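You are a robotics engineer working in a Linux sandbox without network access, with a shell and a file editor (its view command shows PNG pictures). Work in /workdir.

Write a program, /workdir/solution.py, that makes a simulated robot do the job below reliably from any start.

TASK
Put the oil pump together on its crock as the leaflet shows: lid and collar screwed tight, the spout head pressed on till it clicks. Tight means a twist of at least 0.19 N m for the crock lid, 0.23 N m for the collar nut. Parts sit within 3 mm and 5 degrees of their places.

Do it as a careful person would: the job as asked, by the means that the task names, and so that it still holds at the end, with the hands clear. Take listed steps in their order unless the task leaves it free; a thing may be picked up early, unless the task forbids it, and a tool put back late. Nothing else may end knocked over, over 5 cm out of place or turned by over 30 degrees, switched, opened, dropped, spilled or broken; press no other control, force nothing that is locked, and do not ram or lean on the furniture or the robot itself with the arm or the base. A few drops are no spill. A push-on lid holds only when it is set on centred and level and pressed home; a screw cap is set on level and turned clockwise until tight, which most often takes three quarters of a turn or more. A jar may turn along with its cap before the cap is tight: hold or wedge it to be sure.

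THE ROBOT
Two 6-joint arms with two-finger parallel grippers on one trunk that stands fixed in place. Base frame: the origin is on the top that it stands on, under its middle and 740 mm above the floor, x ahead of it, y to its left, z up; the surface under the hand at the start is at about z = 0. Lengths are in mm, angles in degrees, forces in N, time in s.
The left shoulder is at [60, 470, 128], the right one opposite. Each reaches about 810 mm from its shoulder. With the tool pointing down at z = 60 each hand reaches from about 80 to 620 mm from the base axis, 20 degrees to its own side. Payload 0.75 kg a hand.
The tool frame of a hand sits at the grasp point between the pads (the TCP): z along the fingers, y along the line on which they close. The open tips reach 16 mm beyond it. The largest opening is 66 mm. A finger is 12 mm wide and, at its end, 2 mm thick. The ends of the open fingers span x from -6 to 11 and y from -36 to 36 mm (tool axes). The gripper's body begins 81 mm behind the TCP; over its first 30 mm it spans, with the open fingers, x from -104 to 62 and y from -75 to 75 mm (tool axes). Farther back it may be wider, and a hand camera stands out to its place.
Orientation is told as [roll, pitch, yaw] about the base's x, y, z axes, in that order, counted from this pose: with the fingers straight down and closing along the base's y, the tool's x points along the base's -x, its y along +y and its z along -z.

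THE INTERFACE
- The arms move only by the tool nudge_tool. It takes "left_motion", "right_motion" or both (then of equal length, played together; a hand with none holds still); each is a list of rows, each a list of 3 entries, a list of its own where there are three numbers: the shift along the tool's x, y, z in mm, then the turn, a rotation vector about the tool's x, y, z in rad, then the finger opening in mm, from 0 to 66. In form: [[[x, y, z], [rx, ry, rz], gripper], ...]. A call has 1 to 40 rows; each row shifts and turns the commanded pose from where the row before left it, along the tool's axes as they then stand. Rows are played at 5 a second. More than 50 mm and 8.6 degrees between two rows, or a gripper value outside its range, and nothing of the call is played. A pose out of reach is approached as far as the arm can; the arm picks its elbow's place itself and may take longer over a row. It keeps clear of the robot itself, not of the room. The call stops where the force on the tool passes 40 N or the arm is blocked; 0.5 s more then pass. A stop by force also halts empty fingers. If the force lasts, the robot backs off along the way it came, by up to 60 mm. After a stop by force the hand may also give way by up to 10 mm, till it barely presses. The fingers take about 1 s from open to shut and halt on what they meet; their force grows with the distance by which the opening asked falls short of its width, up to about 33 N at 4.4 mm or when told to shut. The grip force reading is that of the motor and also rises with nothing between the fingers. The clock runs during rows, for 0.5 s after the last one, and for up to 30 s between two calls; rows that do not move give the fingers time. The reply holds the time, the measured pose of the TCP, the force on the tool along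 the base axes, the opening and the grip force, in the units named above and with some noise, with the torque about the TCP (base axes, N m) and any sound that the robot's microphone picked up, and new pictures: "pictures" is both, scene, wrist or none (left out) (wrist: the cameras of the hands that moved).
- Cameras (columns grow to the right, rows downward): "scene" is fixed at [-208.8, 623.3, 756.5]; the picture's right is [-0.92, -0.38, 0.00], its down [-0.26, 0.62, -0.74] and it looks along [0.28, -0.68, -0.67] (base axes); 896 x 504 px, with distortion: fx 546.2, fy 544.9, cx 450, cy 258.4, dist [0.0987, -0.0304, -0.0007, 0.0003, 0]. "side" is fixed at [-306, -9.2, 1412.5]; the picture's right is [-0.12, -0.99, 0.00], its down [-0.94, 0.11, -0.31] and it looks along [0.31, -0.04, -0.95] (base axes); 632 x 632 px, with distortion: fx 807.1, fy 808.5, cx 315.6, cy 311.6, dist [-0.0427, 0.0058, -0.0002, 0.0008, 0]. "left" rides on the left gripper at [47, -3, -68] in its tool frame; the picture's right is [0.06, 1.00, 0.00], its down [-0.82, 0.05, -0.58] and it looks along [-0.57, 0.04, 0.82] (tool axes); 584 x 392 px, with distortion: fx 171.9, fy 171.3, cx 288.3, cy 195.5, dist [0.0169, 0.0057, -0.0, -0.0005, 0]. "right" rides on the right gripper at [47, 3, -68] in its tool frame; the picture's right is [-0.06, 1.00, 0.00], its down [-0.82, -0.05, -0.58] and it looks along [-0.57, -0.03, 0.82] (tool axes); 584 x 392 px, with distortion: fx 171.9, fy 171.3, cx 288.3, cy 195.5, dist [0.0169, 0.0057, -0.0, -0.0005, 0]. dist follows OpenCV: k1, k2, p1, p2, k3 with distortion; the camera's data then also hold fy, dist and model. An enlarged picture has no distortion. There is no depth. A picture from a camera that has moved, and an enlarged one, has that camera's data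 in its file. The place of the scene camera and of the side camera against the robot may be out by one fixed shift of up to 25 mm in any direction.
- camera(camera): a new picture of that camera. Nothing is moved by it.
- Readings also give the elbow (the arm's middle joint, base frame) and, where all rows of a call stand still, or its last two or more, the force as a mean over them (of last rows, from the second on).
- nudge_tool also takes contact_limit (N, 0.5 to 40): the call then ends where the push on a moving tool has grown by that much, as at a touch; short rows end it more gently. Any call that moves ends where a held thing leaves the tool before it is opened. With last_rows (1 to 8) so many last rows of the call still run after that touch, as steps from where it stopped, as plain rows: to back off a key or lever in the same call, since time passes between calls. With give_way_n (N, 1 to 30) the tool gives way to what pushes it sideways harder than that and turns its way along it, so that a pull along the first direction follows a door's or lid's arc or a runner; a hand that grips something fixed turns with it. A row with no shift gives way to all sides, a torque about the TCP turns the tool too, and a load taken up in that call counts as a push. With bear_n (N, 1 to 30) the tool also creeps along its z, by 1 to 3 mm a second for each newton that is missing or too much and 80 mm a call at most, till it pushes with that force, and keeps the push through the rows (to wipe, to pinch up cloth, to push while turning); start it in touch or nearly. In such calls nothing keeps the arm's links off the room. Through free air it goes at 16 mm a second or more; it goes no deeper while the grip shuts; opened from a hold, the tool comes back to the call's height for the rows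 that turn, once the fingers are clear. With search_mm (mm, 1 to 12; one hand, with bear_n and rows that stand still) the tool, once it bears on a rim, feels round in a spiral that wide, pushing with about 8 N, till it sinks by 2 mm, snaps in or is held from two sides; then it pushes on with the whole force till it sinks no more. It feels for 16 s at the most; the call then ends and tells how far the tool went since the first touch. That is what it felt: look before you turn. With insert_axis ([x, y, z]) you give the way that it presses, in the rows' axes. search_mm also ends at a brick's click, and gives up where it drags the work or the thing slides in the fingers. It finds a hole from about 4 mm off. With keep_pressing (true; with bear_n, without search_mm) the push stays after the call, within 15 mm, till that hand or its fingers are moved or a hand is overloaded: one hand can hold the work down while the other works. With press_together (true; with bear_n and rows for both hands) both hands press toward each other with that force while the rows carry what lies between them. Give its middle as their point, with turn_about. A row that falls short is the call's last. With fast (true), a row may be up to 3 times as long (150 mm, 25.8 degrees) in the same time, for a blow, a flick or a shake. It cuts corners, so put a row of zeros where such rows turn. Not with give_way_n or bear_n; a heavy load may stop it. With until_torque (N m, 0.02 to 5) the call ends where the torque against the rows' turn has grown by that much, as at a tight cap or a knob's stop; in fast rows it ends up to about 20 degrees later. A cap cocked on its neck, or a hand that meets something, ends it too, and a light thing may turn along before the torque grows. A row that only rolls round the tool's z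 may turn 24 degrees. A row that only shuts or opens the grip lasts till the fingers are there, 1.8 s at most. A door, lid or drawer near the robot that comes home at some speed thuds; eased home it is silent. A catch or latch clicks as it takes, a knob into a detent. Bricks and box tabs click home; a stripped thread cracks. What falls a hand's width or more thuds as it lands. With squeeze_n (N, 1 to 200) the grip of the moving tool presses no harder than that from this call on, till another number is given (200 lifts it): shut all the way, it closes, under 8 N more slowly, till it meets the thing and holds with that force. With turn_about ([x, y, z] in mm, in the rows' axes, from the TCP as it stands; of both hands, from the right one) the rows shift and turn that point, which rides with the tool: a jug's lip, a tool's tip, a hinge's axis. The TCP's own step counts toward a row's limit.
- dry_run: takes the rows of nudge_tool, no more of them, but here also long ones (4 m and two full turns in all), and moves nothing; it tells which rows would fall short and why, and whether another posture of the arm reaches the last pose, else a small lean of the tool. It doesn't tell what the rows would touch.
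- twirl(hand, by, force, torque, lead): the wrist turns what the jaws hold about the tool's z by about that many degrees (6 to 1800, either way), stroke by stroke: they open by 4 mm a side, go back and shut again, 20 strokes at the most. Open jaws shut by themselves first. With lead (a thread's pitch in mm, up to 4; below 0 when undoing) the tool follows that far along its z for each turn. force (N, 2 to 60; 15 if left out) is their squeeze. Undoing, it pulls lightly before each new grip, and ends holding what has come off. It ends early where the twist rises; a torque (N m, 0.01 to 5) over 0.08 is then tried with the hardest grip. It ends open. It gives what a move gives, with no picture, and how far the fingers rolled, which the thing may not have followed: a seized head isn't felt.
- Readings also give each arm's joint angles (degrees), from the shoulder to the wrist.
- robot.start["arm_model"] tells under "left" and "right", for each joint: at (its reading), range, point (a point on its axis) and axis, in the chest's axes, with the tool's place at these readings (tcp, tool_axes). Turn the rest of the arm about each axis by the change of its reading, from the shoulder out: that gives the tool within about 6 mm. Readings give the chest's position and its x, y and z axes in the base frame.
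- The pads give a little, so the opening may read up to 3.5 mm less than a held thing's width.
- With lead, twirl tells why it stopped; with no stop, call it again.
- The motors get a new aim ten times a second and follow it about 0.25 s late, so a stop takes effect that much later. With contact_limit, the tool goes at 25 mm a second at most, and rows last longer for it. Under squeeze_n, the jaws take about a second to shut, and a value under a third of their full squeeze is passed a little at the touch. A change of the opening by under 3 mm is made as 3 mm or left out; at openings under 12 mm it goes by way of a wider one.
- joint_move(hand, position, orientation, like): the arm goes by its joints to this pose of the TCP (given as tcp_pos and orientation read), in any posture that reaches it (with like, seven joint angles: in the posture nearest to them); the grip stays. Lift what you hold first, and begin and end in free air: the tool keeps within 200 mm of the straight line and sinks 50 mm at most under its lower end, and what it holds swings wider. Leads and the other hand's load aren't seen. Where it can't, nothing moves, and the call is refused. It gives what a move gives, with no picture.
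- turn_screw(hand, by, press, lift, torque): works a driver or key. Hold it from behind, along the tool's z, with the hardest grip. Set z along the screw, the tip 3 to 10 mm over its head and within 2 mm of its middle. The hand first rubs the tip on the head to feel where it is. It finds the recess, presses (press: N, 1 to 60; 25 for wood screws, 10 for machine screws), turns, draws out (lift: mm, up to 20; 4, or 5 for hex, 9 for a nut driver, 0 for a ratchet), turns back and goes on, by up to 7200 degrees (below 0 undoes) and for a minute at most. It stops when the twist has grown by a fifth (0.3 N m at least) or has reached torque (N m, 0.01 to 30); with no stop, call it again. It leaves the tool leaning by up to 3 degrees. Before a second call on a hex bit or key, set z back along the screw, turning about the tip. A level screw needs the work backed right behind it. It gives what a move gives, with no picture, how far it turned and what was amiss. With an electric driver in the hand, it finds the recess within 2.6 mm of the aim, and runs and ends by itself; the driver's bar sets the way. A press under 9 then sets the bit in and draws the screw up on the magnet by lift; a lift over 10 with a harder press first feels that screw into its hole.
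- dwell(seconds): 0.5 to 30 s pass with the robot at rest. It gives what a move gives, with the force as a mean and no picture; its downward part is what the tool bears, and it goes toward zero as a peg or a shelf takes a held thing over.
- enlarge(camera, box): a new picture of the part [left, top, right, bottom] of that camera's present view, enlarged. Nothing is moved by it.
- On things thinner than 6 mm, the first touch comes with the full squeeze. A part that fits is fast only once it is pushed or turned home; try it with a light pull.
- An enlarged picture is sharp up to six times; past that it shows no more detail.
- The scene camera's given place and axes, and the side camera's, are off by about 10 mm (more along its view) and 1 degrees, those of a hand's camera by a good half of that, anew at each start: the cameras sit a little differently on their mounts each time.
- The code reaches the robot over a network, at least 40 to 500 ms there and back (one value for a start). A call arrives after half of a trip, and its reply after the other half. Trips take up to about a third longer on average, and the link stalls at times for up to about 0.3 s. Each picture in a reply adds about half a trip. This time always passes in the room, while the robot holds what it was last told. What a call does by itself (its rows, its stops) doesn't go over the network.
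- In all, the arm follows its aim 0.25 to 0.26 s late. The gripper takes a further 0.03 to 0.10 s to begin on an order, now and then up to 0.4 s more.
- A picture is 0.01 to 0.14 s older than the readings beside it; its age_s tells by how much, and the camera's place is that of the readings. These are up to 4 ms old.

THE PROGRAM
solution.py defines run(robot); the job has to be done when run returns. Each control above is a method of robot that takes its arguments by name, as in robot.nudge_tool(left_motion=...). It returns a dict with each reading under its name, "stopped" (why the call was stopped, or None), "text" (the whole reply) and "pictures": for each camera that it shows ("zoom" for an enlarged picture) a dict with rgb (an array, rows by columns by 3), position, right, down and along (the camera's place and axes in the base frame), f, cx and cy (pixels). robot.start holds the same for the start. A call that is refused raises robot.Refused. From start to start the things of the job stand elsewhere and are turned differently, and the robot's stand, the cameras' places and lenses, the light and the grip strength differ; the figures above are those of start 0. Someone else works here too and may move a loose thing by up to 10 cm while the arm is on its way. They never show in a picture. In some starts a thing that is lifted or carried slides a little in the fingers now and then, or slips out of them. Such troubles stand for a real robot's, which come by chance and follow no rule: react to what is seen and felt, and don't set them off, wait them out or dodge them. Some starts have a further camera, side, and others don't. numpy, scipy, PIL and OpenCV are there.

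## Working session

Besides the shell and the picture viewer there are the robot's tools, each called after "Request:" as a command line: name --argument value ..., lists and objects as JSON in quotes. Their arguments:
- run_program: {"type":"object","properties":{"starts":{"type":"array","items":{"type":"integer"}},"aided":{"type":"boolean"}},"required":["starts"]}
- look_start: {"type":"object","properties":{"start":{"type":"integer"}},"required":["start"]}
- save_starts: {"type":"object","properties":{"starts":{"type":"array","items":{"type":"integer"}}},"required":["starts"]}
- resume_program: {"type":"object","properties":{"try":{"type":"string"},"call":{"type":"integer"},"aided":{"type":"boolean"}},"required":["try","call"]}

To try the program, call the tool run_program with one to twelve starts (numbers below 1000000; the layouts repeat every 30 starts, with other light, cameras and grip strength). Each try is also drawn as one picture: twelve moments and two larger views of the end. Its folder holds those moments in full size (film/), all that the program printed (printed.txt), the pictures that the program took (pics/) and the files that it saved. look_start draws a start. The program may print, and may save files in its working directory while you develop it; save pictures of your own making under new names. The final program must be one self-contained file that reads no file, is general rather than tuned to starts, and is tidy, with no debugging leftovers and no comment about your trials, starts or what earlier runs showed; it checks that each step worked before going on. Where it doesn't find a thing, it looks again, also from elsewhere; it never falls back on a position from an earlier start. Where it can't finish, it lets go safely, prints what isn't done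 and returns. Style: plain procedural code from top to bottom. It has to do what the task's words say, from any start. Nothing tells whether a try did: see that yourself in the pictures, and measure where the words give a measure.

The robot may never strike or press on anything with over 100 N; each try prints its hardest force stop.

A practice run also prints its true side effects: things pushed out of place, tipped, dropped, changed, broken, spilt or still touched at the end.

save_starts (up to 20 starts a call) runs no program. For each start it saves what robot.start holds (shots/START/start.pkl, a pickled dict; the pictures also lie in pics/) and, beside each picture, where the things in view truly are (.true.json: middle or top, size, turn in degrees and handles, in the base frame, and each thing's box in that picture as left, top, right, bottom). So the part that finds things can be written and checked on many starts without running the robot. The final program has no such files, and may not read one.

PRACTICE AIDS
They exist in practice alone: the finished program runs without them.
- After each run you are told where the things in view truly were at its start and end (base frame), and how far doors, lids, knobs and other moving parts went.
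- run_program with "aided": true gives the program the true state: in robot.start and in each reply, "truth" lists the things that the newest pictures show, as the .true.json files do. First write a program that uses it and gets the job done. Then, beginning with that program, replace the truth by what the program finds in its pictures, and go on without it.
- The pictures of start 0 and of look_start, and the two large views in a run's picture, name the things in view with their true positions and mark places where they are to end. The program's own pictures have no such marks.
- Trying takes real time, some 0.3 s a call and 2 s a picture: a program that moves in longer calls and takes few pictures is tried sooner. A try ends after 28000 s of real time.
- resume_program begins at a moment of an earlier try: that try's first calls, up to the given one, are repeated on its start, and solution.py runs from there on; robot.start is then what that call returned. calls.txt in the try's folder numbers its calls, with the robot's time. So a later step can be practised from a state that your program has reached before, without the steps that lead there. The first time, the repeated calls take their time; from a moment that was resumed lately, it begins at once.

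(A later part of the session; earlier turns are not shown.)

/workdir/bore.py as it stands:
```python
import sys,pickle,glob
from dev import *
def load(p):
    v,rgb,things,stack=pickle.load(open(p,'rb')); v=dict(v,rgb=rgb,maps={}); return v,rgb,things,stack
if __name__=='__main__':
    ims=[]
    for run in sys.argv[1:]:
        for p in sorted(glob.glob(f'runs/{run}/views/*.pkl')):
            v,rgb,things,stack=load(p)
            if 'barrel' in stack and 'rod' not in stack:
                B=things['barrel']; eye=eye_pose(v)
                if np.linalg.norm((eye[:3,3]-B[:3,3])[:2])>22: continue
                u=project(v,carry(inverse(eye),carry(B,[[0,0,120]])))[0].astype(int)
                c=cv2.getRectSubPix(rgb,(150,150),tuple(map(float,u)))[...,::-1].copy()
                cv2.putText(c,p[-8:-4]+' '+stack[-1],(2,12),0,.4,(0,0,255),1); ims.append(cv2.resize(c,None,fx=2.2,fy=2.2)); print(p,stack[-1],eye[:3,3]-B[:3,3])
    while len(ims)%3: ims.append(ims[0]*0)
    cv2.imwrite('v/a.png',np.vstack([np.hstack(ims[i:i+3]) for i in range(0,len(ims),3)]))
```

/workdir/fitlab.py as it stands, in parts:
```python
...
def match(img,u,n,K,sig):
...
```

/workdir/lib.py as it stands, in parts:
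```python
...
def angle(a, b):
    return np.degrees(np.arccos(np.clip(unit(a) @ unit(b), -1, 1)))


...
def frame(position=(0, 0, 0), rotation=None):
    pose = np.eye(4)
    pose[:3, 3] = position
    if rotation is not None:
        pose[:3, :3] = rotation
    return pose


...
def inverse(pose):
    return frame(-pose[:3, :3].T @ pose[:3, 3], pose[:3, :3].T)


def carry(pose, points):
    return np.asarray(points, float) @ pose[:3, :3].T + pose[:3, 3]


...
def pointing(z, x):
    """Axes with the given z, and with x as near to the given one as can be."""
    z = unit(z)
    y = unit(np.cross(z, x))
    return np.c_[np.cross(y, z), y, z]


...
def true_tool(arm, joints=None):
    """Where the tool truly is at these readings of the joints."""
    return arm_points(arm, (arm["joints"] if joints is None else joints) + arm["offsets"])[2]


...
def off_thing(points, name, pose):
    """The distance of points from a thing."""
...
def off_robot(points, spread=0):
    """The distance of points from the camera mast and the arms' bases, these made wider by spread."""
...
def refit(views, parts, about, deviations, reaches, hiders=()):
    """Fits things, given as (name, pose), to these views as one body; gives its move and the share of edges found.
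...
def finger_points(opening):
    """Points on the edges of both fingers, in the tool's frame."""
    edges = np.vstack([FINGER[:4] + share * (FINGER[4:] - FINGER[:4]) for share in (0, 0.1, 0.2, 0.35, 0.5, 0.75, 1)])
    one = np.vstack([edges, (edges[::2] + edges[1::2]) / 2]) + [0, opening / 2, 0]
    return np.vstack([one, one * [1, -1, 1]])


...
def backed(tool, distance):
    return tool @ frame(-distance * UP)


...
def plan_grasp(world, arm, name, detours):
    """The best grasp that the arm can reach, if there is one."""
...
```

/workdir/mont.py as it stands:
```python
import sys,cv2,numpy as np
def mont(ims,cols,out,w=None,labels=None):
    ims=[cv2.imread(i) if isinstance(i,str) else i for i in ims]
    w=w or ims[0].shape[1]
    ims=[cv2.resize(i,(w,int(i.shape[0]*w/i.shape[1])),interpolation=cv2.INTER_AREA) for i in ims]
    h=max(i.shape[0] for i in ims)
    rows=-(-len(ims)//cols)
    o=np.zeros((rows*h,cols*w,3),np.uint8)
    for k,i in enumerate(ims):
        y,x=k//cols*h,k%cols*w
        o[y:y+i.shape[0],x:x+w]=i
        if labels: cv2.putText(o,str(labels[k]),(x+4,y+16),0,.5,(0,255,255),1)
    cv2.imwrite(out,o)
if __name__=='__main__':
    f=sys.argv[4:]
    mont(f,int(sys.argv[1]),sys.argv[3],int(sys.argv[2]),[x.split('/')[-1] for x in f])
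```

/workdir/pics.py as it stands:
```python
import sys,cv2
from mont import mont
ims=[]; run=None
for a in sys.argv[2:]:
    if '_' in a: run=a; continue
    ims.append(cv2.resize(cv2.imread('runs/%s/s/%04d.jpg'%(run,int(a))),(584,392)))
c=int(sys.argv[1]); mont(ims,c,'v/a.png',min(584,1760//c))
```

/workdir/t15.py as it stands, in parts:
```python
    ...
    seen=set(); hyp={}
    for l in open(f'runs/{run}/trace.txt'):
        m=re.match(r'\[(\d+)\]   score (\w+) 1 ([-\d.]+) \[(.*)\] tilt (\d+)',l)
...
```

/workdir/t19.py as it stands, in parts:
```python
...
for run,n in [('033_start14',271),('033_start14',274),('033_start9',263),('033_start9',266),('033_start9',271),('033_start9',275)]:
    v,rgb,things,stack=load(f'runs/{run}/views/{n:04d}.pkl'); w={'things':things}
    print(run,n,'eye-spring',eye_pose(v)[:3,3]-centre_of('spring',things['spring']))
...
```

```bash
cd /workdir; for r in 5 35; do echo "#### $r"; n=$(grep -n "===== spring" runs/034_start$r/trace.txt | head -1 | cut -d: -f1); sed -n "$n,$((n+75))p" runs/034_start$r/trace.txt | cut -c1-190; done
```

```text
#### 5
[284] ===== spring
[286]   coil 0.35 [ 244.2 -144.3   11.5] tilt 90 yaw -119
[286]   fit spring [ 0.  -0.  -0.  -0.   0.3 -0. ] 0.87 at [ 239.5 -151.9   -0.1]
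[286]   (fit) spring [ 0.  -0.   0.  -0.3  0.1 -0.2] 0.69
[286]   score spring 1 0.89 [ 239.2 -151.8   -0.2] tilt 0 sunk -0.8
[286]   (fit) spring [ 0.  -0.   0.  -0.3  0.4 -0.2] 0.70
[286]   score spring 1 0.90 [ 239.2 -151.8   -0.2] tilt 0 sunk -0.8
[287] plan spring right price 4.4 straight depth 8 lean 0 tilt 0 44 47 [ 61.3  10.5 112.2  -1.   57.4  -6.3] 1.7s
[289]   coil 0.56 [ 243.1 -143.4   11.5] tilt 90 yaw -113
[289]   fit spring [ 0.  -0.  -0.   0.4  0.6 -0. ] 0.86 at [ 239.6 -151.2   -0.2]
[289]   (fit) spring [ 0.  -0.   0.  -0.1  0.  -0.2] 0.67
[289]   score spring 1 0.91 [ 239.6 -151.2   -0.2] tilt 0 sunk -0.8
[289]   (fit) spring [ 0.  -0.   0.   0.3  0.6 -0.2] 0.68
[289]   score spring 1 0.92 [ 239.6 -151.2   -0.2] tilt 0 sunk -0.8
[291]   settle 2 [  0.4  -0.2 -24.1] -> [ 0.2 -0.3  0.1 -1.   0.1 -1. ]
[297]   glide True 92->60 now 60.0 lag [ 0.1  0.7  0.2 -0.5  0.8  0.3] lat 1.5 Fz [4, 5, 5, 5, 5, 4]
[300]   glide True 60->52 now 50.6 lag [-0.6 -0.7 -1.2] lat 1.2 Fz [4, 4, 0]
[301]   settle 1 [1.1 0.1 1.2] -> [0.1 0.3 0.1 0.7 0.8 0.5]
[302]   grip 0 -> 22.7 17.7
[306]   glide True 51->75 now 76.1 lag [ 3.3 -0.9  1.5 -0.6] lat 1.4 Fz [-8, -6, -8, -8]
[309]   settle 2 [ 0.9 -0.5 20.1] -> [-0.6  0.1  0.1 -0.4  0.7 -1.6]
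[310]   fit spring [ 0.3 -0.3 -0.3 -2.5 -0.4  3.9] 0.80 at [147.5   3.3 158.3]
[310]   fit crock+lid+barrel [-0.  -0.  -0.   0.3  0.  -0.3] 0.84 at [141.5 -21.7  28.7]
[310]   fit barrel [ 0.   0.  -0.   0.2 -0.  -0.1] 0.73 at [141.3 -21.7  28.6]
[317]   settle 7 [ 9.4 25.   2.8] -> [-0.8  0.3 -0.1 -0.  -0.4  1. ]
[318]   fit spring [ 0.4  2.6 -0.  -2.5  0.1  2.6] 0.79 at [142.8 -23.2 153.9]
[318]   fit barrel [-0.   0.   0.   0.2 -0.1  0.2] 0.78 at [141.2 -21.6  28.8]
[320]   settle 2 [ 0.4 -0.7 -1.7] -> [-1.   0.4  0.3 -0.5  0.5  0.2]
[321]   fit spring [-0.1 -0.6 -0.   0.1  0.  -0. ] 0.79 at [141.8 -21.8 156.2]
[321]   fit barrel [-0.   0.   0.   0.  -0.3  0.3] 0.76 at [141.1 -21.3  29.1]
[322]   settle 1 [-0.4  0.7 -0.1] -> [-0.3  0.2  0.1 -0.4  0.1  0. ]
[328]   glide True 156->141 now 142.1 lag [-0.2  0.7  0.7 -2.   0.6  1.1] lat 1.6 Fz [4, 5, 4, 3, 3, 3]
[334]   glide True 141->112 now 112.7 lag [ 5.   1.1  0.6 -0.6 -2.8  0.9] lat 2.9 Fz [7, 14, 12, 10, 9, 10]
[335]    !! None heard: thud
[335]   grip 47 -> 47.2 0.2
[340]   glide True 165->195 now 196.3 lag [ 2.9  2.4  1.4  0.6 -1.4] lat 2.5 Fz [-2, -3, -6, -5, -7]
[342]   fit crock+lid+barrel [ 0.  -0.  -0.  -0.3 -0.1 -0.4] 0.76 at [140.8 -21.4  28.6]
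[344]   settle 1 [ 1.6 -5.2 -5.9] -> [-0.1 -0.2 -0.2  0.9 -1.1 -0.9]
[345]   fit barrel [-0.   0.   0.   1.5 -0.1 -0.4] 0.86 at [139.4 -21.3  28.2]
[345]   bore spring 0.32
[345]   on_stack spring False [-0.1  0.1 -0.  -0.6 -0.3 61.3]
[345]   truth spring [156.0, 59.0, 26.0] yaw -59.0 tilt 180 [0.0, 52.0] {}
[345]   EXC Mishap('the spring did not stay where it was put')
[345]   truth spring [156.0, 59.0, 26.0] yaw -59.0 tilt 180 [0.0, 52.0] {}
[345]   truth crock [137.0, -21.0, 54.0] yaw -91.0 tilt 0 [0.0, 108.0] {}
[346]   grip 66 -> 66.1 0.0
[347]   lift_off 35 from 214.5 by 34.2
[347] KEPT w_spring_347
[347] ===== spring
[349]   fit crock+lid+barrel [ 0.  -0.  -0.  -0.   0.   0.5] 0.77 at [140.8 -21.4  29.1]
[351]   settle 1 [ 1.7 -4.2 -6.7] -> [-0.3  0.  -0.2 -0.8 -0.3 -0. ]
[352]   fit barrel [-0.   0.   0.   1.4 -0.3 -0.6] 0.86 at [139.4 -21.   28.5]
[352]   bore spring 0.28
[352]   on_stack spring False [-0.1  0.1 -0.  -0.5 -0.3 60.8]
[352]   truth spring [156.0, 59.0, 26.0] yaw -59.0 tilt 180 [0.0, 52.0] {}
[358]   score spring 3 0.52 [161.1  58.2   0. ] tilt 0 sunk -1.0
[358]   score spring 3 0.40 [215.2  68.6  -0. ] tilt 0 sunk -1.0
[358]   score spring 3 0.32 [129.8  44.1  11.5] tilt 90 sunk 0.0
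[358]   score spring 3 0.43 [207.1 109.8  19.5] tilt 90 sunk 0.0
[360]   coil 0.45 [161.6  65.1  11.5] tilt 90 yaw 74
[360]   fit spring [ 0. -0.  0. -1. -0. -0.] 0.92 at [160.   58.2   0. ]
[360]   (fit) spring [ 0.  -0.   0.  -0.1  0.1 -0.1] 0.77
[360]   score spring 1 0.88 [160.   58.3  -0.1] tilt 0 sunk -0.9
[360]   (fit) spring [ 0.  -0.   0.  -1.1  0.  -0.1] 0.77
[360]   score spring 1 0.88 [160.   58.3  -0.1] tilt 0 sunk -0.9
[361] plan spring right price 55.7 straight depth 13 lean 0 tilt 0 46 35 [ 79.8  40.4  61.2  -1.   78.4 152.1] 1.0s
[363]   coil 0.58 [162.2  52.2  11.5] tilt 90 yaw 103
[363]   fit spring [-0.   0.  -0.  -0.1  2.4 -0. ] 0.88 at [159.9  60.7  -0.2]
[363]   (fit) spring [-0.   0.   0.  -0.   0.1 -0.1] 0.74
[363]   score spring 1 0.99 [159.9  60.8  -0.1] tilt 0 sunk -0.9
[363]   (fit) spring [-0.   0.   0.  -0.1  2.6 -0.1] 0.74
[363]   score spring 1 0.99 [159.9  60.8  -0.1] tilt 0 sunk -0.9
[363]   settle 0 [-2.4  0.1 -3.2] -> [ 0.7 -1.4 -0.1 -2.4  0.1 -3.2]
[368]   glide False 99->67 now 83.2 lag [-0.5  1.4  2.8  5.6 11. ] lat 2.9 Fz [1, 1, 4, 10, -1]
[368]   EXC Mishap('something is in the way of the fingers at the spring')
[368]   truth spring [156.0, 59.0, 26.0] yaw -59.0 tilt 180 [0.0, 52.0] {}
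#### 35
[271] ===== spring
[273]   coil 0.26 [ 252.2 -142.    11.5] tilt 90 yaw 123
[273]   fit spring [ 0.  -0.   0.   0.5  0.8 -0. ] 0.86 at [ 243.2 -152.     0.1]
[273]   (fit) spring [ 0.  -0.  -0.   0.2 -0.1 -0.1] 0.69
[273]   score spring 1 0.90 [ 243.4 -152.1   -0.1] tilt 0 sunk -0.9
[273]   (fit) spring [ 0.  -0.   0.   0.7  0.7 -0.1] 0.69
[273]   score spring 1 0.89 [ 243.4 -152.1   -0.1] tilt 0 sunk -0.9
[274] plan spring right price 4.4 straight depth 8 lean 0 tilt 0 44 47 [ 61.1  11.  111.6  -0.8  57.5  -7. ] 1.8s
[276]   coil 0.45 [ 248.  -140.1   11.5] tilt 90 yaw -114
[276]   fit spring [ 0.  -0.  -0.  -0.2  0.7 -0. ] 0.86 at [ 243.1 -151.4   -0.1]
[276]   (fit) spring [ 0.   0.  -0.   0.3 -0.1 -0.3] 0.69
[276]   score spring 1 1.00 [ 243.5 -151.5   -0.3] tilt 0 sunk -0.7
[276]   (fit) spring [ 0.   0.  -0.   0.1  0.5 -0.2] 0.68
[276]   score spring 1 0.99 [ 243.5 -151.5   -0.2] tilt 0 sunk -0.8
[278]   settle 2 [ -0.4  -1.3 -22.9] -> [ 0.   0.2 -0.4  0.1  0.5 -1.4]
[284]   glide True 92->60 now 60.9 lag [ 0.1 -0.4  0.4  0.4 -0.3  1.1] lat 1.1 Fz [4, 5, 5, 5, 5, 4]
[287]   glide True 60->52 now 51.3 lag [-0.8  0.3 -0.4] lat 0.5 Fz [4, 4, 4]
[287]   settle 0 [ 0.5 -0.1  0.4] -> [-0.   0.3  0.   0.5 -0.1  0.4]
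[288]   grip 0 -> 22.6 17.5
[292]   glide True 50->74 now 74.8 lag [ 4.1  0.7 -0.2 -0.4] lat 2.0 Fz [-8, -6, -8, -7]
[298]   settle 5 [ 2.3 -2.2 20.7] -> [-0.3 -0.2 -0.   1.6 -0.6 -1.6]
[299]   fit spring [ 0.1  0.3 -0.3 -1.4 -0.4  2.6] 0.69 at [151.1   2.3 160.8]
[299]   fit crock+lid+barrel [ 0.   0.   0.   0.1 -0.8  0.5] 0.78 at [144.9 -22.2  30.4]
[299]   fit barrel [ 0.  -0.   0.  -0.2  0.   0.3] 0.62 at [145.1 -22.2  30.8]
[306]   settle 7 [10.4 23.2  3. ] -> [-0.5  0.3 -0.1 -0.5  0.3  0.4]
[307]   fit spring [-0.1  2.7  0.  -2.7  0.2  2.3] 0.73 at [144.2 -21.8 155.9]
[307]   fit barrel [ 0.  -0.  -0.  -0.1 -0.2 -0.1] 0.69 at [145.2 -22.   30.7]
[309]   settle 2 [-0.9  0.4 -1.7] -> [-1.1  0.5  0.1 -0.1  0.5  0.3]
[310]   fit spring [ 1.2  0.2 -0.4 -1.5  0.2  3.2] 0.64 at [146.5 -20.6 154.7]
[310]   fit barrel [ 0.  -0.  -0.   0.2  0.1 -0.1] 0.70 at [145.  -22.1  30.6]
[311]   settle 1 [ 1.4  1.6 -2.7] -> [-0.8 -0.4  0.2  0.5 -0.1  0.6]
[312]   fit spring [ 0.5 -1.2 -0.4  1.3  0.3 -1. ] 0.68 at [145.7 -22.  158.8]
[312]   fit barrel [ 0.  -0.  -0.  -0.1 -0.4  0.2] 0.68 at [145.1 -21.8  30.8]
[317]   settle 5 [ 0.5 -0.6  1.4] -> [ 0.1  0.2  0.2 -0.5  0.3 -0.2]
[323]   glide True 158->143 now 144.1 lag [ 1.5  0.7  0.9 -0.9 -1.1  1.4] lat 1.1 Fz [4, 0, 4, 4, 4, 3]
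[325]   glide False 143->114 now 140.6 lag [2.6 7.5] lat 4.3 Fz [13, -2]
[326]   grip 47 -> 46.8 0.0
[331]   glide True 198->228 now 229.8 lag [ 1.2  2.6  2.2 -3.3 -1.5] lat 0.7 Fz [-5, -6, -6, -7, -7]
[333]   fit crock+lid+barrel [ 0.   0.  -0.   0.4  0.4 -0.9] 0.69 at [145.1 -21.   29.8]
[335]   settle 1 [ 2.3 -2.8 -5.7] -> [-0.2 -0.2 -0.  -0.8  0.3  1.1]
[336]   fit barrel [ 0.   0.  -0.  -0.4  1.5  0.2] 0.83 at [145.4 -22.5  30. ]
[336]   EXC Mishap('something sticks out of the barrel')
[336]   truth spring [144.0, -12.0, 165.0] yaw 85.0 tilt 33 [135.0, 195.0] {}
[336]   truth crock [138.0, -21.0, 54.0] yaw -91.0 tilt 0 [0.0, 108.0] {}
[337]   grip 66 -> 65.7 0.0
[338]   lift_off 35 from 213.3 by 30.6
[338] KEPT w_spring_338
[338] ===== spring
[340]   fit crock+lid+barrel [ 0.   0.  -0.   0.1 -0.7 -0.1] 0.71 at [144.9 -21.3  29.8]
[342]   settle 1 [ 1.4 -2.4 -6.8] -> [-0.  -0.2  0.2 -0.7  0.6  2.7]
[343]   fit barrel [-0.   0.  -0.  -0.2  1.5  0.4] 0.84 at [145.1 -22.8  30.2]
[343]   EXC Mishap('something sticks out of the barrel')
[343]   truth spring [144.0, -12.0, 165.0] yaw 85.0 tilt 33 [135.0, 195.0] {}
[343]   truth crock [138.0, -21.0, 54.0] yaw -91.0 tilt 0 [0.0, 108.0] {}
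[344]   grip 66 -> 65.7 0.1
[345]   lift_off 35 from 211.7 by 32.4
[345] KEPT w_spring_345
[345] ===== spring
[347]   fit crock+lid+barrel [ 0.   0.  -0.   0.2 -0.1  0.2] 0.70 at [144.9 -21.   30. ]
[349]   settle 1 [ 2.3 -1.9 -5.3] -> [-0.1  0.   0.1 -0.8 -0.9  0.2]
[350]   fit barrel [ 0.   0.  -0.  -0.1  1.4 -0.1] 0.84 at [145.  -22.5  29.9]
[350]   EXC Mishap('something sticks out of the barrel')
[350]   truth spring [144.0, -12.0, 165.0] yaw 85.0 tilt 33 [135.0, 195.0] {}
[350]   truth crock [138.0, -21.0, 54.0] yaw -91.0 tilt 0 [0.0, 108.0] {}
[351]   grip 66 -> 65.7 0.1
[352]   lift_off 35 from 214.1 by 32.5
[352] KEPT w_spring_352
[352] ===== spring
[354]   fit crock+lid+barrel [ 0.   0.  -0.   0.4 -0.4 -0.2] 0.70 at [145.  -21.1  29.8]
[356]   settle 1 [ 1.7 -2.  -5.8] -> [-0.2 -0.3  0.4 -0.7  0.5 -0.1]
[357]   fit barrel [ 0.   0.  -0.  -0.1  1.5  0.2] 0.83 at [145.1 -22.6  30. ]
[357]   EXC Mishap('something sticks out of the barrel')
[357]   truth spring [144.0, -12.0, 165.0] yaw 85.0 tilt 33 [135.0, 195.0] {}
[357]   truth crock [138.0, -21.0, 54.0] yaw -91.0 tilt 0 [0.0, 108.0] {}
[358]   grip 66 -> 65.7 0.1
[359]   lift_off 35 from 214.5 by 30.7
```

```bash
cd /workdir && python pics.py 3 034_start5 310 318 321 034_start35 299 307 312
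```

```text
(no output)
```

View /workdir/v/a.png

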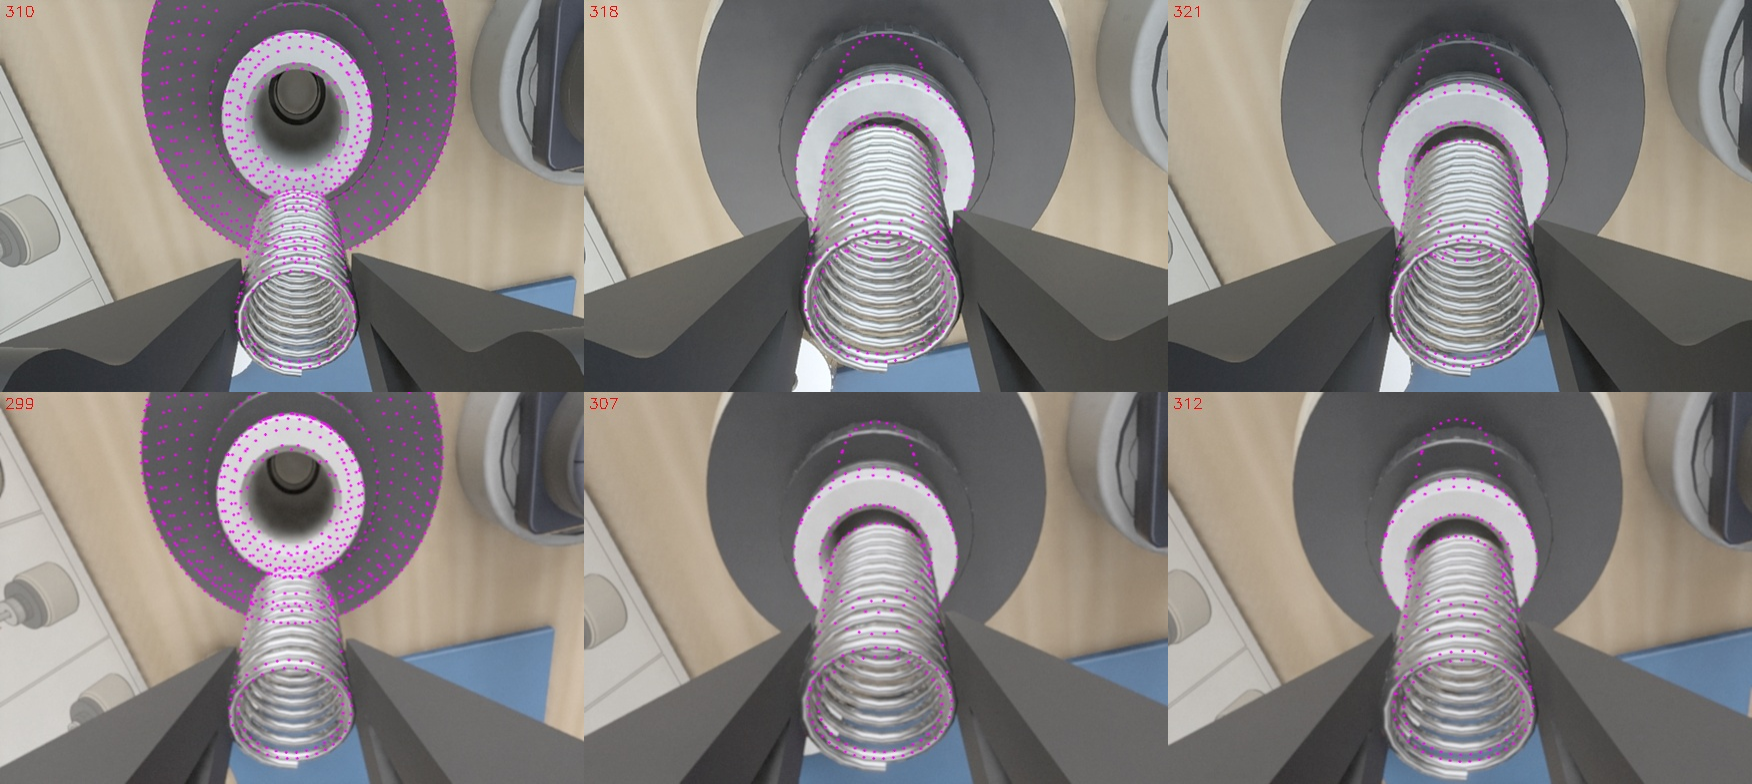

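```bash
cd /workdir && cat > t20.py <<'E'
from bore import *
import re
part=sys.argv[1]
for run in sys.argv[2:]:
    run=run.replace('runs/',''); ns=[]
    for l in open(f'runs/{run}/trace.txt'):
        m=re.match(r'\[(\d+)\]   fit %s .* at \[(.*)\]'%part,l)
        if m and float(m[2].split()[2])>100 and int(m[1]) not in ns: ns.append(int(m[1]))
    H=None
    for n in ns[:3]:
        v,rgb,things,stack=load(f'runs/{run}/views/{n:04d}.pkl'); arm=v['arm']
        if not arm['load']: continue
        tool=true_tool(arm,v['joints']); out=[]
        if H is None: H=arm['load']['held']
        P=tool@H; A=frame(carry(P,44*UP),pointing(P[:3,2],np.cross(tool[:3,1],P[:3,2])))
        def rep(c,sup):
            Q=inverse(A)@c@P; ax=Q[:3,2]; foot=Q[:3,3]
            return 'x%+.1f y%+.1f z%+.1f sw%+.1f %.2f'%(foot[0],foot[1],foot[2]+44,np.degrees(ax[0]),sup)
        out.append(rep(*refit([v],[(part,P)],tool,[1,4,2,2,.5,2],[6,4,3,2,1,.5])))
        out.append(rep(*refit([v],[(part,P)],A,[1,4,.01,.01,.5,2],[6,4,3,2,1,.5])))
        out.append(rep(*refit([v],[(part,P)],A,[1,4,.01,.01,.5,2],[3,2,1,.5])))
        out.append(rep(*refit([v],[(part,P)],A,[1,4,.01,.01,.5,.01],[3,2,1,.5])))
        print('%-12s'%run,n,' | '.join(out))
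E
python t20.py spring runs/034_* runs/033_*
```

```text
034_start13  301 x+1.1 y-1.0 z-3.8 sw+0.5 0.74 | x+0.7 y-0.8 z-1.7 sw-0.9 0.77 | x+0.6 y-0.8 z-1.7 sw-0.8 0.78 | x+0.2 y-0.8 z+0.0 sw-0.3 0.65
034_start13  310 x+1.0 y-1.1 z-4.1 sw+1.5 0.75 | x+0.4 y-0.8 z-1.5 sw-0.6 0.78 | x+0.4 y-0.8 z-1.5 sw-0.6 0.78 | x-0.4 y+0.1 z+0.0 sw+0.5 0.64
034_start14  328 x+1.9 y-0.5 z-0.8 sw-0.1 0.80 | x+1.3 y-0.1 z-3.3 sw-1.6 0.72 | x+1.8 y-0.4 z-1.4 sw-2.4 0.72 | x+2.3 y-0.6 z+0.1 sw-3.0 0.65
034_start14  332 x+1.9 y-0.4 z-2.3 sw-1.6 0.79 | x+1.7 y-0.2 z-3.2 sw-2.2 0.78 | x-0.5 y+0.6 z-2.1 sw+0.6 0.73 | x-0.5 y+0.8 z+0.0 sw+0.7 0.68
034_start15  305 x+0.7 y-0.3 z-0.3 sw-0.5 0.79 | x+0.4 y-0.2 z+0.1 sw-0.6 0.76 | x+0.3 y-0.1 z+0.3 sw-0.3 0.77 | x+0.1 y-0.1 z+0.0 sw-0.2 0.76
034_start15  314 x+0.9 y-0.3 z-1.4 sw+0.5 0.81 | x+0.5 y-0.3 z+0.1 sw-0.6 0.81 | x+0.5 y-0.3 z+0.1 sw-0.6 0.81 | x+0.5 y-0.3 z+0.0 sw-0.6 0.80
034_start17  295 x+1.5 y+0.4 z-1.8 sw-1.3 0.75 | x+0.9 y+0.6 z-3.5 sw-1.2 0.74 | x+0.3 y-0.4 z-2.4 sw-0.3 0.73 | x+0.1 y-0.3 z+0.0 sw-0.1 0.58
034_start17  298 x-0.4 y+0.1 z-8.3 sw-6.7 0.74 | x+1.0 y+0.6 z-3.5 sw-1.3 0.74 | x-0.0 y-0.4 z-2.7 sw+0.0 0.74 | x+0.4 y-0.2 z+0.0 sw-0.5 0.62
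034_start17  301 x+0.8 y+0.6 z-4.2 sw-1.7 0.77 | x+1.0 y+0.6 z-3.6 sw-1.3 0.75 | x+0.5 y-0.4 z-3.3 sw-0.6 0.75 | x+0.4 y-0.1 z+0.0 sw-0.6 0.63
034_start19  339 x+1.2 y-1.3 z-2.9 sw+1.3 0.68 | x-0.1 y-0.6 z-0.6 sw+0.1 0.69 | x-0.1 y-0.5 z-0.6 sw+0.1 0.69 | x-0.0 y-0.7 z-0.0 sw-0.0 0.67
034_start19  349 x+0.4 y-0.4 z-1.9 sw+1.3 0.70 | x-0.1 y-0.2 z-0.1 sw+0.1 0.74 | x-0.0 y-0.3 z-0.3 sw+0.1 0.74 | x-0.1 y-0.2 z-0.0 sw+0.1 0.74
034_start35  299 x+1.1 y-0.5 z-2.6 sw+0.3 0.69 | x+0.5 y-0.5 z+0.2 sw-0.7 0.73 | x+0.4 y-0.4 z+0.2 sw-0.5 0.70 | x+0.3 y-0.4 z+0.0 sw-0.4 0.68
034_start35  307 x+0.6 y-0.3 z-1.2 sw+0.2 0.76 | x+0.1 y+0.2 z-0.3 sw-0.1 0.73 | x+0.1 y+0.2 z-0.3 sw-0.1 0.74 | x+0.0 y+0.2 z-0.0 sw-0.0 0.71
034_start35  310 x+0.3 y+0.1 z-1.0 sw+0.2 0.74 | x+0.2 y+0.1 z-0.5 sw-0.2 0.73 | x+0.1 y+0.1 z-0.4 sw-0.2 0.73 | x+0.0 y+0.1 z+0.0 sw-0.0 0.72
034_start36  351 x-2.4 y-0.9 z-9.9 sw-2.7 0.62 | x-0.8 y-0.6 z-4.2 sw+1.0 0.55 | x+0.4 y-0.4 z+0.3 sw-0.6 0.46 | x+0.2 y-0.5 z+0.0 sw-0.3 0.50
034_start36  357 x+1.1 y+0.1 z-5.9 sw-1.9 0.72 | x+1.2 y+0.1 z-5.6 sw-1.5 0.74 | x-1.6 y-0.5 z-5.8 sw+2.1 0.71 | x+0.1 y+0.1 z+0.0 sw-0.2 0.45
034_start36  359 x+0.2 y+0.4 z-9.6 sw-6.3 0.65 | x+1.3 y+0.3 z-5.6 sw-1.7 0.74 | x-0.5 y+0.4 z-1.2 sw+0.6 0.54 | x+0.4 y-0.6 z+0.0 sw-0.5 0.52
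034_start4   308 x-0.5 y-0.5 z-4.9 sw-2.7 0.76 | x-0.0 y-0.5 z-2.8 sw+0.0 0.79 | x-0.1 y-0.5 z-2.8 sw+0.1 0.78 | x+0.5 y-0.5 z+0.0 sw-0.6 0.60
034_start4   312 x+0.7 y+0.2 z-3.0 sw-1.3 0.82 | x+0.9 y+0.3 z-2.6 sw-1.2 0.80 | x+1.3 y+0.3 z-1.3 sw-1.7 0.69 | x+0.4 y-0.3 z+0.0 sw-0.6 0.64
034_start5   310 x+2.8 y-0.7 z-3.9 sw-0.3 0.80 | x+2.1 y-0.6 z+0.3 sw-2.7 0.82 | x+2.1 y-0.6 z+0.3 sw-2.7 0.82 | x+2.0 y-0.5 z+0.1 sw-2.6 0.79
034_start5   318 x-0.5 y-0.0 z-1.6 sw+2.5 0.78 | x-1.0 y+0.2 z+0.6 sw+1.4 0.80 | x-0.8 y+0.2 z+0.2 sw+1.0 0.80 | x-0.7 y+0.2 z+0.0 sw+0.9 0.79
034_start5   321 x-0.6 y-0.1 z-1.9 sw+2.8 0.84 | x-0.6 y-0.2 z-1.6 sw+0.7 0.80 | x-0.9 y-0.2 z+0.2 sw+1.2 0.79 | x-0.9 y-0.2 z+0.0 sw+1.1 0.78
034_start6   322 x+1.2 y-0.1 z-3.3 sw-1.4 0.72 | x+1.1 y-0.2 z-3.4 sw-1.5 0.74 | x+0.2 y-0.8 z-3.4 sw-0.3 0.72 | x+0.2 y-0.1 z+0.0 sw-0.2 0.53
034_start6   325 x-3.2 y-1.8 z-8.7 sw-4.5 0.73 | x-2.2 y-1.1 z-3.8 sw+2.8 0.77 | x-0.4 y-0.6 z-2.6 sw+0.6 0.70 | x+0.4 y-0.5 z+0.0 sw-0.5 0.57
033_start0   282 x+1.6 y-1.7 z-2.8 sw-0.4 0.80 | x+0.1 y-0.6 z+0.4 sw-0.2 0.81 | x+0.1 y-0.6 z+0.4 sw-0.2 0.80 | x+0.2 y-0.6 z+0.0 sw-0.3 0.77
033_start0   289 x+1.2 y+0.4 z-1.5 sw-0.4 0.83 | x+1.1 y+0.4 z-0.6 sw-1.4 0.84 | x+1.0 y+0.4 z-0.4 sw-1.3 0.83 | x+1.0 y+0.4 z+0.0 sw-1.3 0.83
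033_start10  295 x+1.2 y-0.5 z-3.0 sw-0.3 0.75 | x+0.7 y-0.4 z-1.7 sw-1.0 0.75 | x+0.7 y-0.4 z-1.1 sw-0.9 0.75 | x+0.6 y-0.4 z+0.0 sw-0.7 0.70
033_start10  302 x+1.1 y-0.3 z-4.2 sw+1.7 0.72 | x+0.2 y-0.4 z-0.6 sw-0.3 0.75 | x+0.0 y+0.3 z-0.7 sw-0.0 0.75 | x-0.2 y+0.1 z+0.0 sw+0.3 0.70
033_start11  300 x+1.1 y-0.7 z+0.5 sw-2.4 0.81 | x+1.2 y-0.6 z-0.6 sw-1.6 0.78 | x+0.2 y-0.6 z+0.4 sw-0.3 0.78 | x+0.4 y-0.6 z+0.0 sw-0.5 0.73
033_start11  307 x+0.7 y-0.5 z-2.5 sw+2.0 0.75 | x+0.5 y-0.5 z-0.4 sw-0.7 0.81 | x+0.5 y-0.5 z-0.3 sw-0.7 0.81 | x+0.4 y-0.5 z+0.0 sw-0.5 0.79
033_start12  297 x+0.6 y-0.7 z-0.4 sw-0.8 0.74 | x+0.7 y-0.8 z-0.3 sw-0.9 0.78 | x+0.3 y-0.6 z-0.3 sw-0.4 0.77 | x+0.1 y-0.4 z-0.0 sw-0.1 0.77
033_start12  305 x+0.1 y+0.2 z+1.3 sw-1.8 0.81 | x+0.3 y-0.1 z-0.3 sw-0.4 0.77 | x+0.3 y-0.4 z-0.2 sw-0.4 0.79 | x+0.2 y-0.4 z-0.0 sw-0.3 0.78
033_start12  308 x+0.6 y-0.6 z-1.5 sw+0.4 0.75 | x+0.3 y-0.4 z-0.3 sw-0.4 0.76 | x+0.2 y-0.0 z-0.2 sw-0.3 0.76 | x+0.2 y-0.4 z-0.0 sw-0.2 0.78
033_start14  295 x-0.2 y-1.0 z-1.3 sw-1.0 0.76 | x+0.3 y-0.7 z+0.0 sw-0.3 0.77 | x+0.3 y-0.7 z+0.0 sw-0.4 0.77 | x+0.3 y-0.7 z+0.0 sw-0.4 0.77
033_start14  300 x+0.2 y+0.7 z-0.9 sw-1.3 0.75 | x+0.7 y+0.7 z+1.1 sw-1.0 0.79 | x+0.5 y+0.5 z+0.1 sw-0.7 0.76 | x+0.5 y+0.5 z+0.0 sw-0.6 0.75
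033_start14  303 x-0.4 y+1.3 z-2.2 sw-1.5 0.78 | x+0.7 y+0.9 z+1.1 sw-1.0 0.78 | x+0.2 y+1.1 z+0.1 sw-0.2 0.75 | x+0.3 y+1.0 z+0.0 sw-0.4 0.73
033_start18  303 x+1.3 y-0.9 z-4.4 sw+1.7 0.74 | x+0.3 y-0.3 z-1.6 sw-0.3 0.78 | x-0.0 y-0.3 z-0.5 sw+0.0 0.74 | x-0.2 y-0.3 z+0.0 sw+0.3 0.73
033_start18  313 x-0.3 y-0.0 z+0.7 sw+0.4 0.82 | x+0.1 y+0.1 z-0.3 sw-0.2 0.80 | x+0.1 y+0.1 z-0.3 sw-0.2 0.80 | x-0.0 y+0.0 z-0.0 sw+0.1 0.76
033_start18  315 x+0.3 y+0.1 z-2.1 sw+1.7 0.79 | x+0.0 y+0.0 z-0.4 sw-0.1 0.80 | x-0.3 y+0.0 z+0.8 sw+0.4 0.81 | x-0.1 y+0.1 z+0.0 sw+0.1 0.82
033_start2   337 x+1.0 y-0.6 z-0.4 sw-1.1 0.73 | x+1.0 y-0.7 z-0.1 sw-1.3 0.73 | x+0.3 y-0.5 z+0.1 sw-0.3 0.76 | x+0.3 y-0.5 z+0.0 sw-0.4 0.76
033_start2   345 x+0.2 y-0.3 z-0.0 sw-0.1 0.77 | x+0.1 y-0.3 z+0.2 sw-0.1 0.77 | x+0.2 y-0.4 z-0.1 sw-0.3 0.79 | x+0.2 y-0.4 z+0.0 sw-0.3 0.79
033_start9   295 x-1.6 y+0.5 z-1.5 sw+0.4 0.75 | x-0.6 y-0.0 z+0.9 sw+0.8 0.76 | x-1.0 y+0.2 z+0.1 sw+1.3 0.75 | x-1.0 y+0.2 z+0.0 sw+1.3 0.75
033_start9   300 x-1.3 y-0.6 z-2.4 sw-0.3 0.81 | x-0.4 y-0.1 z+0.7 sw+0.5 0.79 | x-0.4 y-0.2 z+0.9 sw+0.5 0.80 | x-0.6 y-0.1 z+0.0 sw+0.8 0.79
```

```bash
cd /workdir && grep -n "plan \|EXC\|glide False\|truth crock" runs/034_start5/trace.txt | tail -22 | cut -c1-170; cat > t22.py <<'E'
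from bore import *
lib.can_reach=lambda *a:True
v,rgb,things,stack=load('runs/034_start5/views/0360.pkl')
w,T,scene,n=pickle.load(open('runs/034_start5/w_spring_347.pkl','rb')); w['tried']=[]
w['things']['spring']=frame([160,58.3,0])
for h in SIDE:
    arm=w['arms'][h]; o=plan_grasp(w,arm,'spring',0)
    print(h,o and (o['price'],o['route'],o['height'],o['opening'],o['tool'][:3,3],o['tool'][:3,0],angle(o['tool'][:3,2],-UP)))
    for back in (0,25,55):
        t=backed(o['tool'],back)
        print('  ',back,{k:(round(off_thing(carry(t,BODY),k,p).min(),1),round(off_thing(carry(t,finger_points(o['opening'])),k,p).min(),1)) for k,p in w['things'].items() if k in('crock','lid','barrel','collar','leaflet')},off_robot(carry(t,BODY),12).min())
E
python t22.py
```

```text
251:[345]   EXC Mishap('the spring did not stay where it was put')
253:[345]   truth crock [137.0, -21.0, 54.0] yaw -91.0 tilt 0 [0.0, 108.0] {}
274:[361] plan spring right price 55.7 straight depth 13 lean 0 tilt 0 46 35 [ 79.8  40.4  61.2  -1.   78.4 152.1] 1.0s
282:[368]   glide False 99->67 now 83.2 lag [-0.5  1.4  2.8  5.6 11. ] lat 2.9 Fz [1, 1, 4, 10, -1]
283:[368]   EXC Mishap('something is in the way of the fingers at the spring')
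285:[368]   truth crock [137.0, -21.0, 54.0] yaw -91.0 tilt 0 [0.0, 108.0] {}
296:[373] plan spring right price 60.5 straight depth 13 lean 0 tilt 0 46 35 [ 79.8  40.4  61.3  -1.   78.4 152.1] 0.9s
304:[382]   glide False 99->67 now 81.5 lag [0.3 1.7 3.5 4.5 9.3] lat 3.7 Fz [4, 4, 8, 11, 2]
305:[382]   EXC Mishap('something is in the way of the fingers at the spring')
307:[382]   truth crock [133.0, -21.0, 54.0] yaw -87.0 tilt 0 [0.0, 108.0] {}
318:[387] plan spring right price 63.1 straight depth 13 lean 0 tilt 0 46 35 [ 79.8  40.4  61.2  -1.   78.4 152.1] 1.0s
326:[395]   glide False 99->67 now 83.6 lag [ 4.7  2.7  3.1  5.7 11.4] lat 3.1 Fz [0, 4, 6, 11, 0]
327:[395]   EXC Mishap('something is in the way of the fingers at the spring')
329:[395]   truth crock [130.0, -22.0, 54.0] yaw -83.0 tilt 0 [0.0, 108.0] {}
340:[400] plan spring right price 67.8 straight depth 13 lean 0 tilt 0 46 35 [ 79.8  40.4  61.2  -1.   78.4 152.1] 1.1s
348:[409]   glide False 99->67 now 81.4 lag [2.2 0.7 1.3 3.7 9.2] lat 2.5 Fz [4, 4, 6, 12, 0]
349:[409]   EXC Mishap('something is in the way of the fingers at the spring')
351:[409]   truth crock [127.0, -22.0, 54.0] yaw -80.0 tilt 0 [0.0, 108.0] {}
362:[414] plan spring right price 72.9 straight depth 13 lean 0 tilt 0 46 35 [ 79.8  40.4  61.3  -1.   78.4 152.1] 1.0s
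370:[423]   glide False 99->67 now 82.0 lag [0.6 0.2 1.4 4.5 9.7] lat 2.2 Fz [5, 4, 6, 10, -3]
371:[423]   EXC Mishap('something is in the way of the fingers at the spring')
373:[423]   truth crock [123.0, -22.0, 54.0] yaw -76.0 tilt 0 [0.0, 108.0] {}
left (8.911946411938962, 'straight', 44, 47, array([159.9,  57.7,  55.4]), array([ 0.2,  1. , -0.2]), 12.000000000539135)
   0 {'leaflet': (92.3, 101.1), 'crock': (37.5, 20.4), 'collar': (71.1, 32.9), 'lid': (20.0, 28.9), 'barrel': (14.0, 63.1)} 94.1648686477973
   25 {'leaflet': (102.5, 111.3), 'crock': (62.5, 25.5), 'collar': (95.4, 45.5), 'lid': (44.2, 33.4), 'barrel': (36.8, 66.2)} 103.73553719047158
   55 {'leaflet': (114.8, 123.6), 'crock': (92.5, 32.0), 'collar': (124.8, 69.5), 'lid': (73.3, 38.3), 'barrel': (66.1, 71.6)} 114.2373030436269
right (50.96066913178778, 'straight', 46, 35, array([161. ,  55.5,  59. ]), array([-0.3,  0.9, -0. ]), 0.00011459347208369784)
   0 {'leaflet': (94.6, 110.8), 'crock': (32.6, 0.2), 'collar': (97.7, 33.4), 'lid': (0.8, 1.7), 'barrel': (0.3, 36.0)} 92.05518600904891
   25 {'leaflet': (105.9, 122.1), 'crock': (57.6, 5.3), 'collar': (120.9, 51.0), 'lid': (24.6, 7.0), 'barrel': (16.5, 31.6)} 103.54405648342504
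   55 {'leaflet': (119.4, 135.6), 'crock': (87.6, 14.4), 'collar': (149.5, 77.4), 'lid': (54.6, 13.0), 'barrel': (46.4, 34.6)} 111.06173137067327
```

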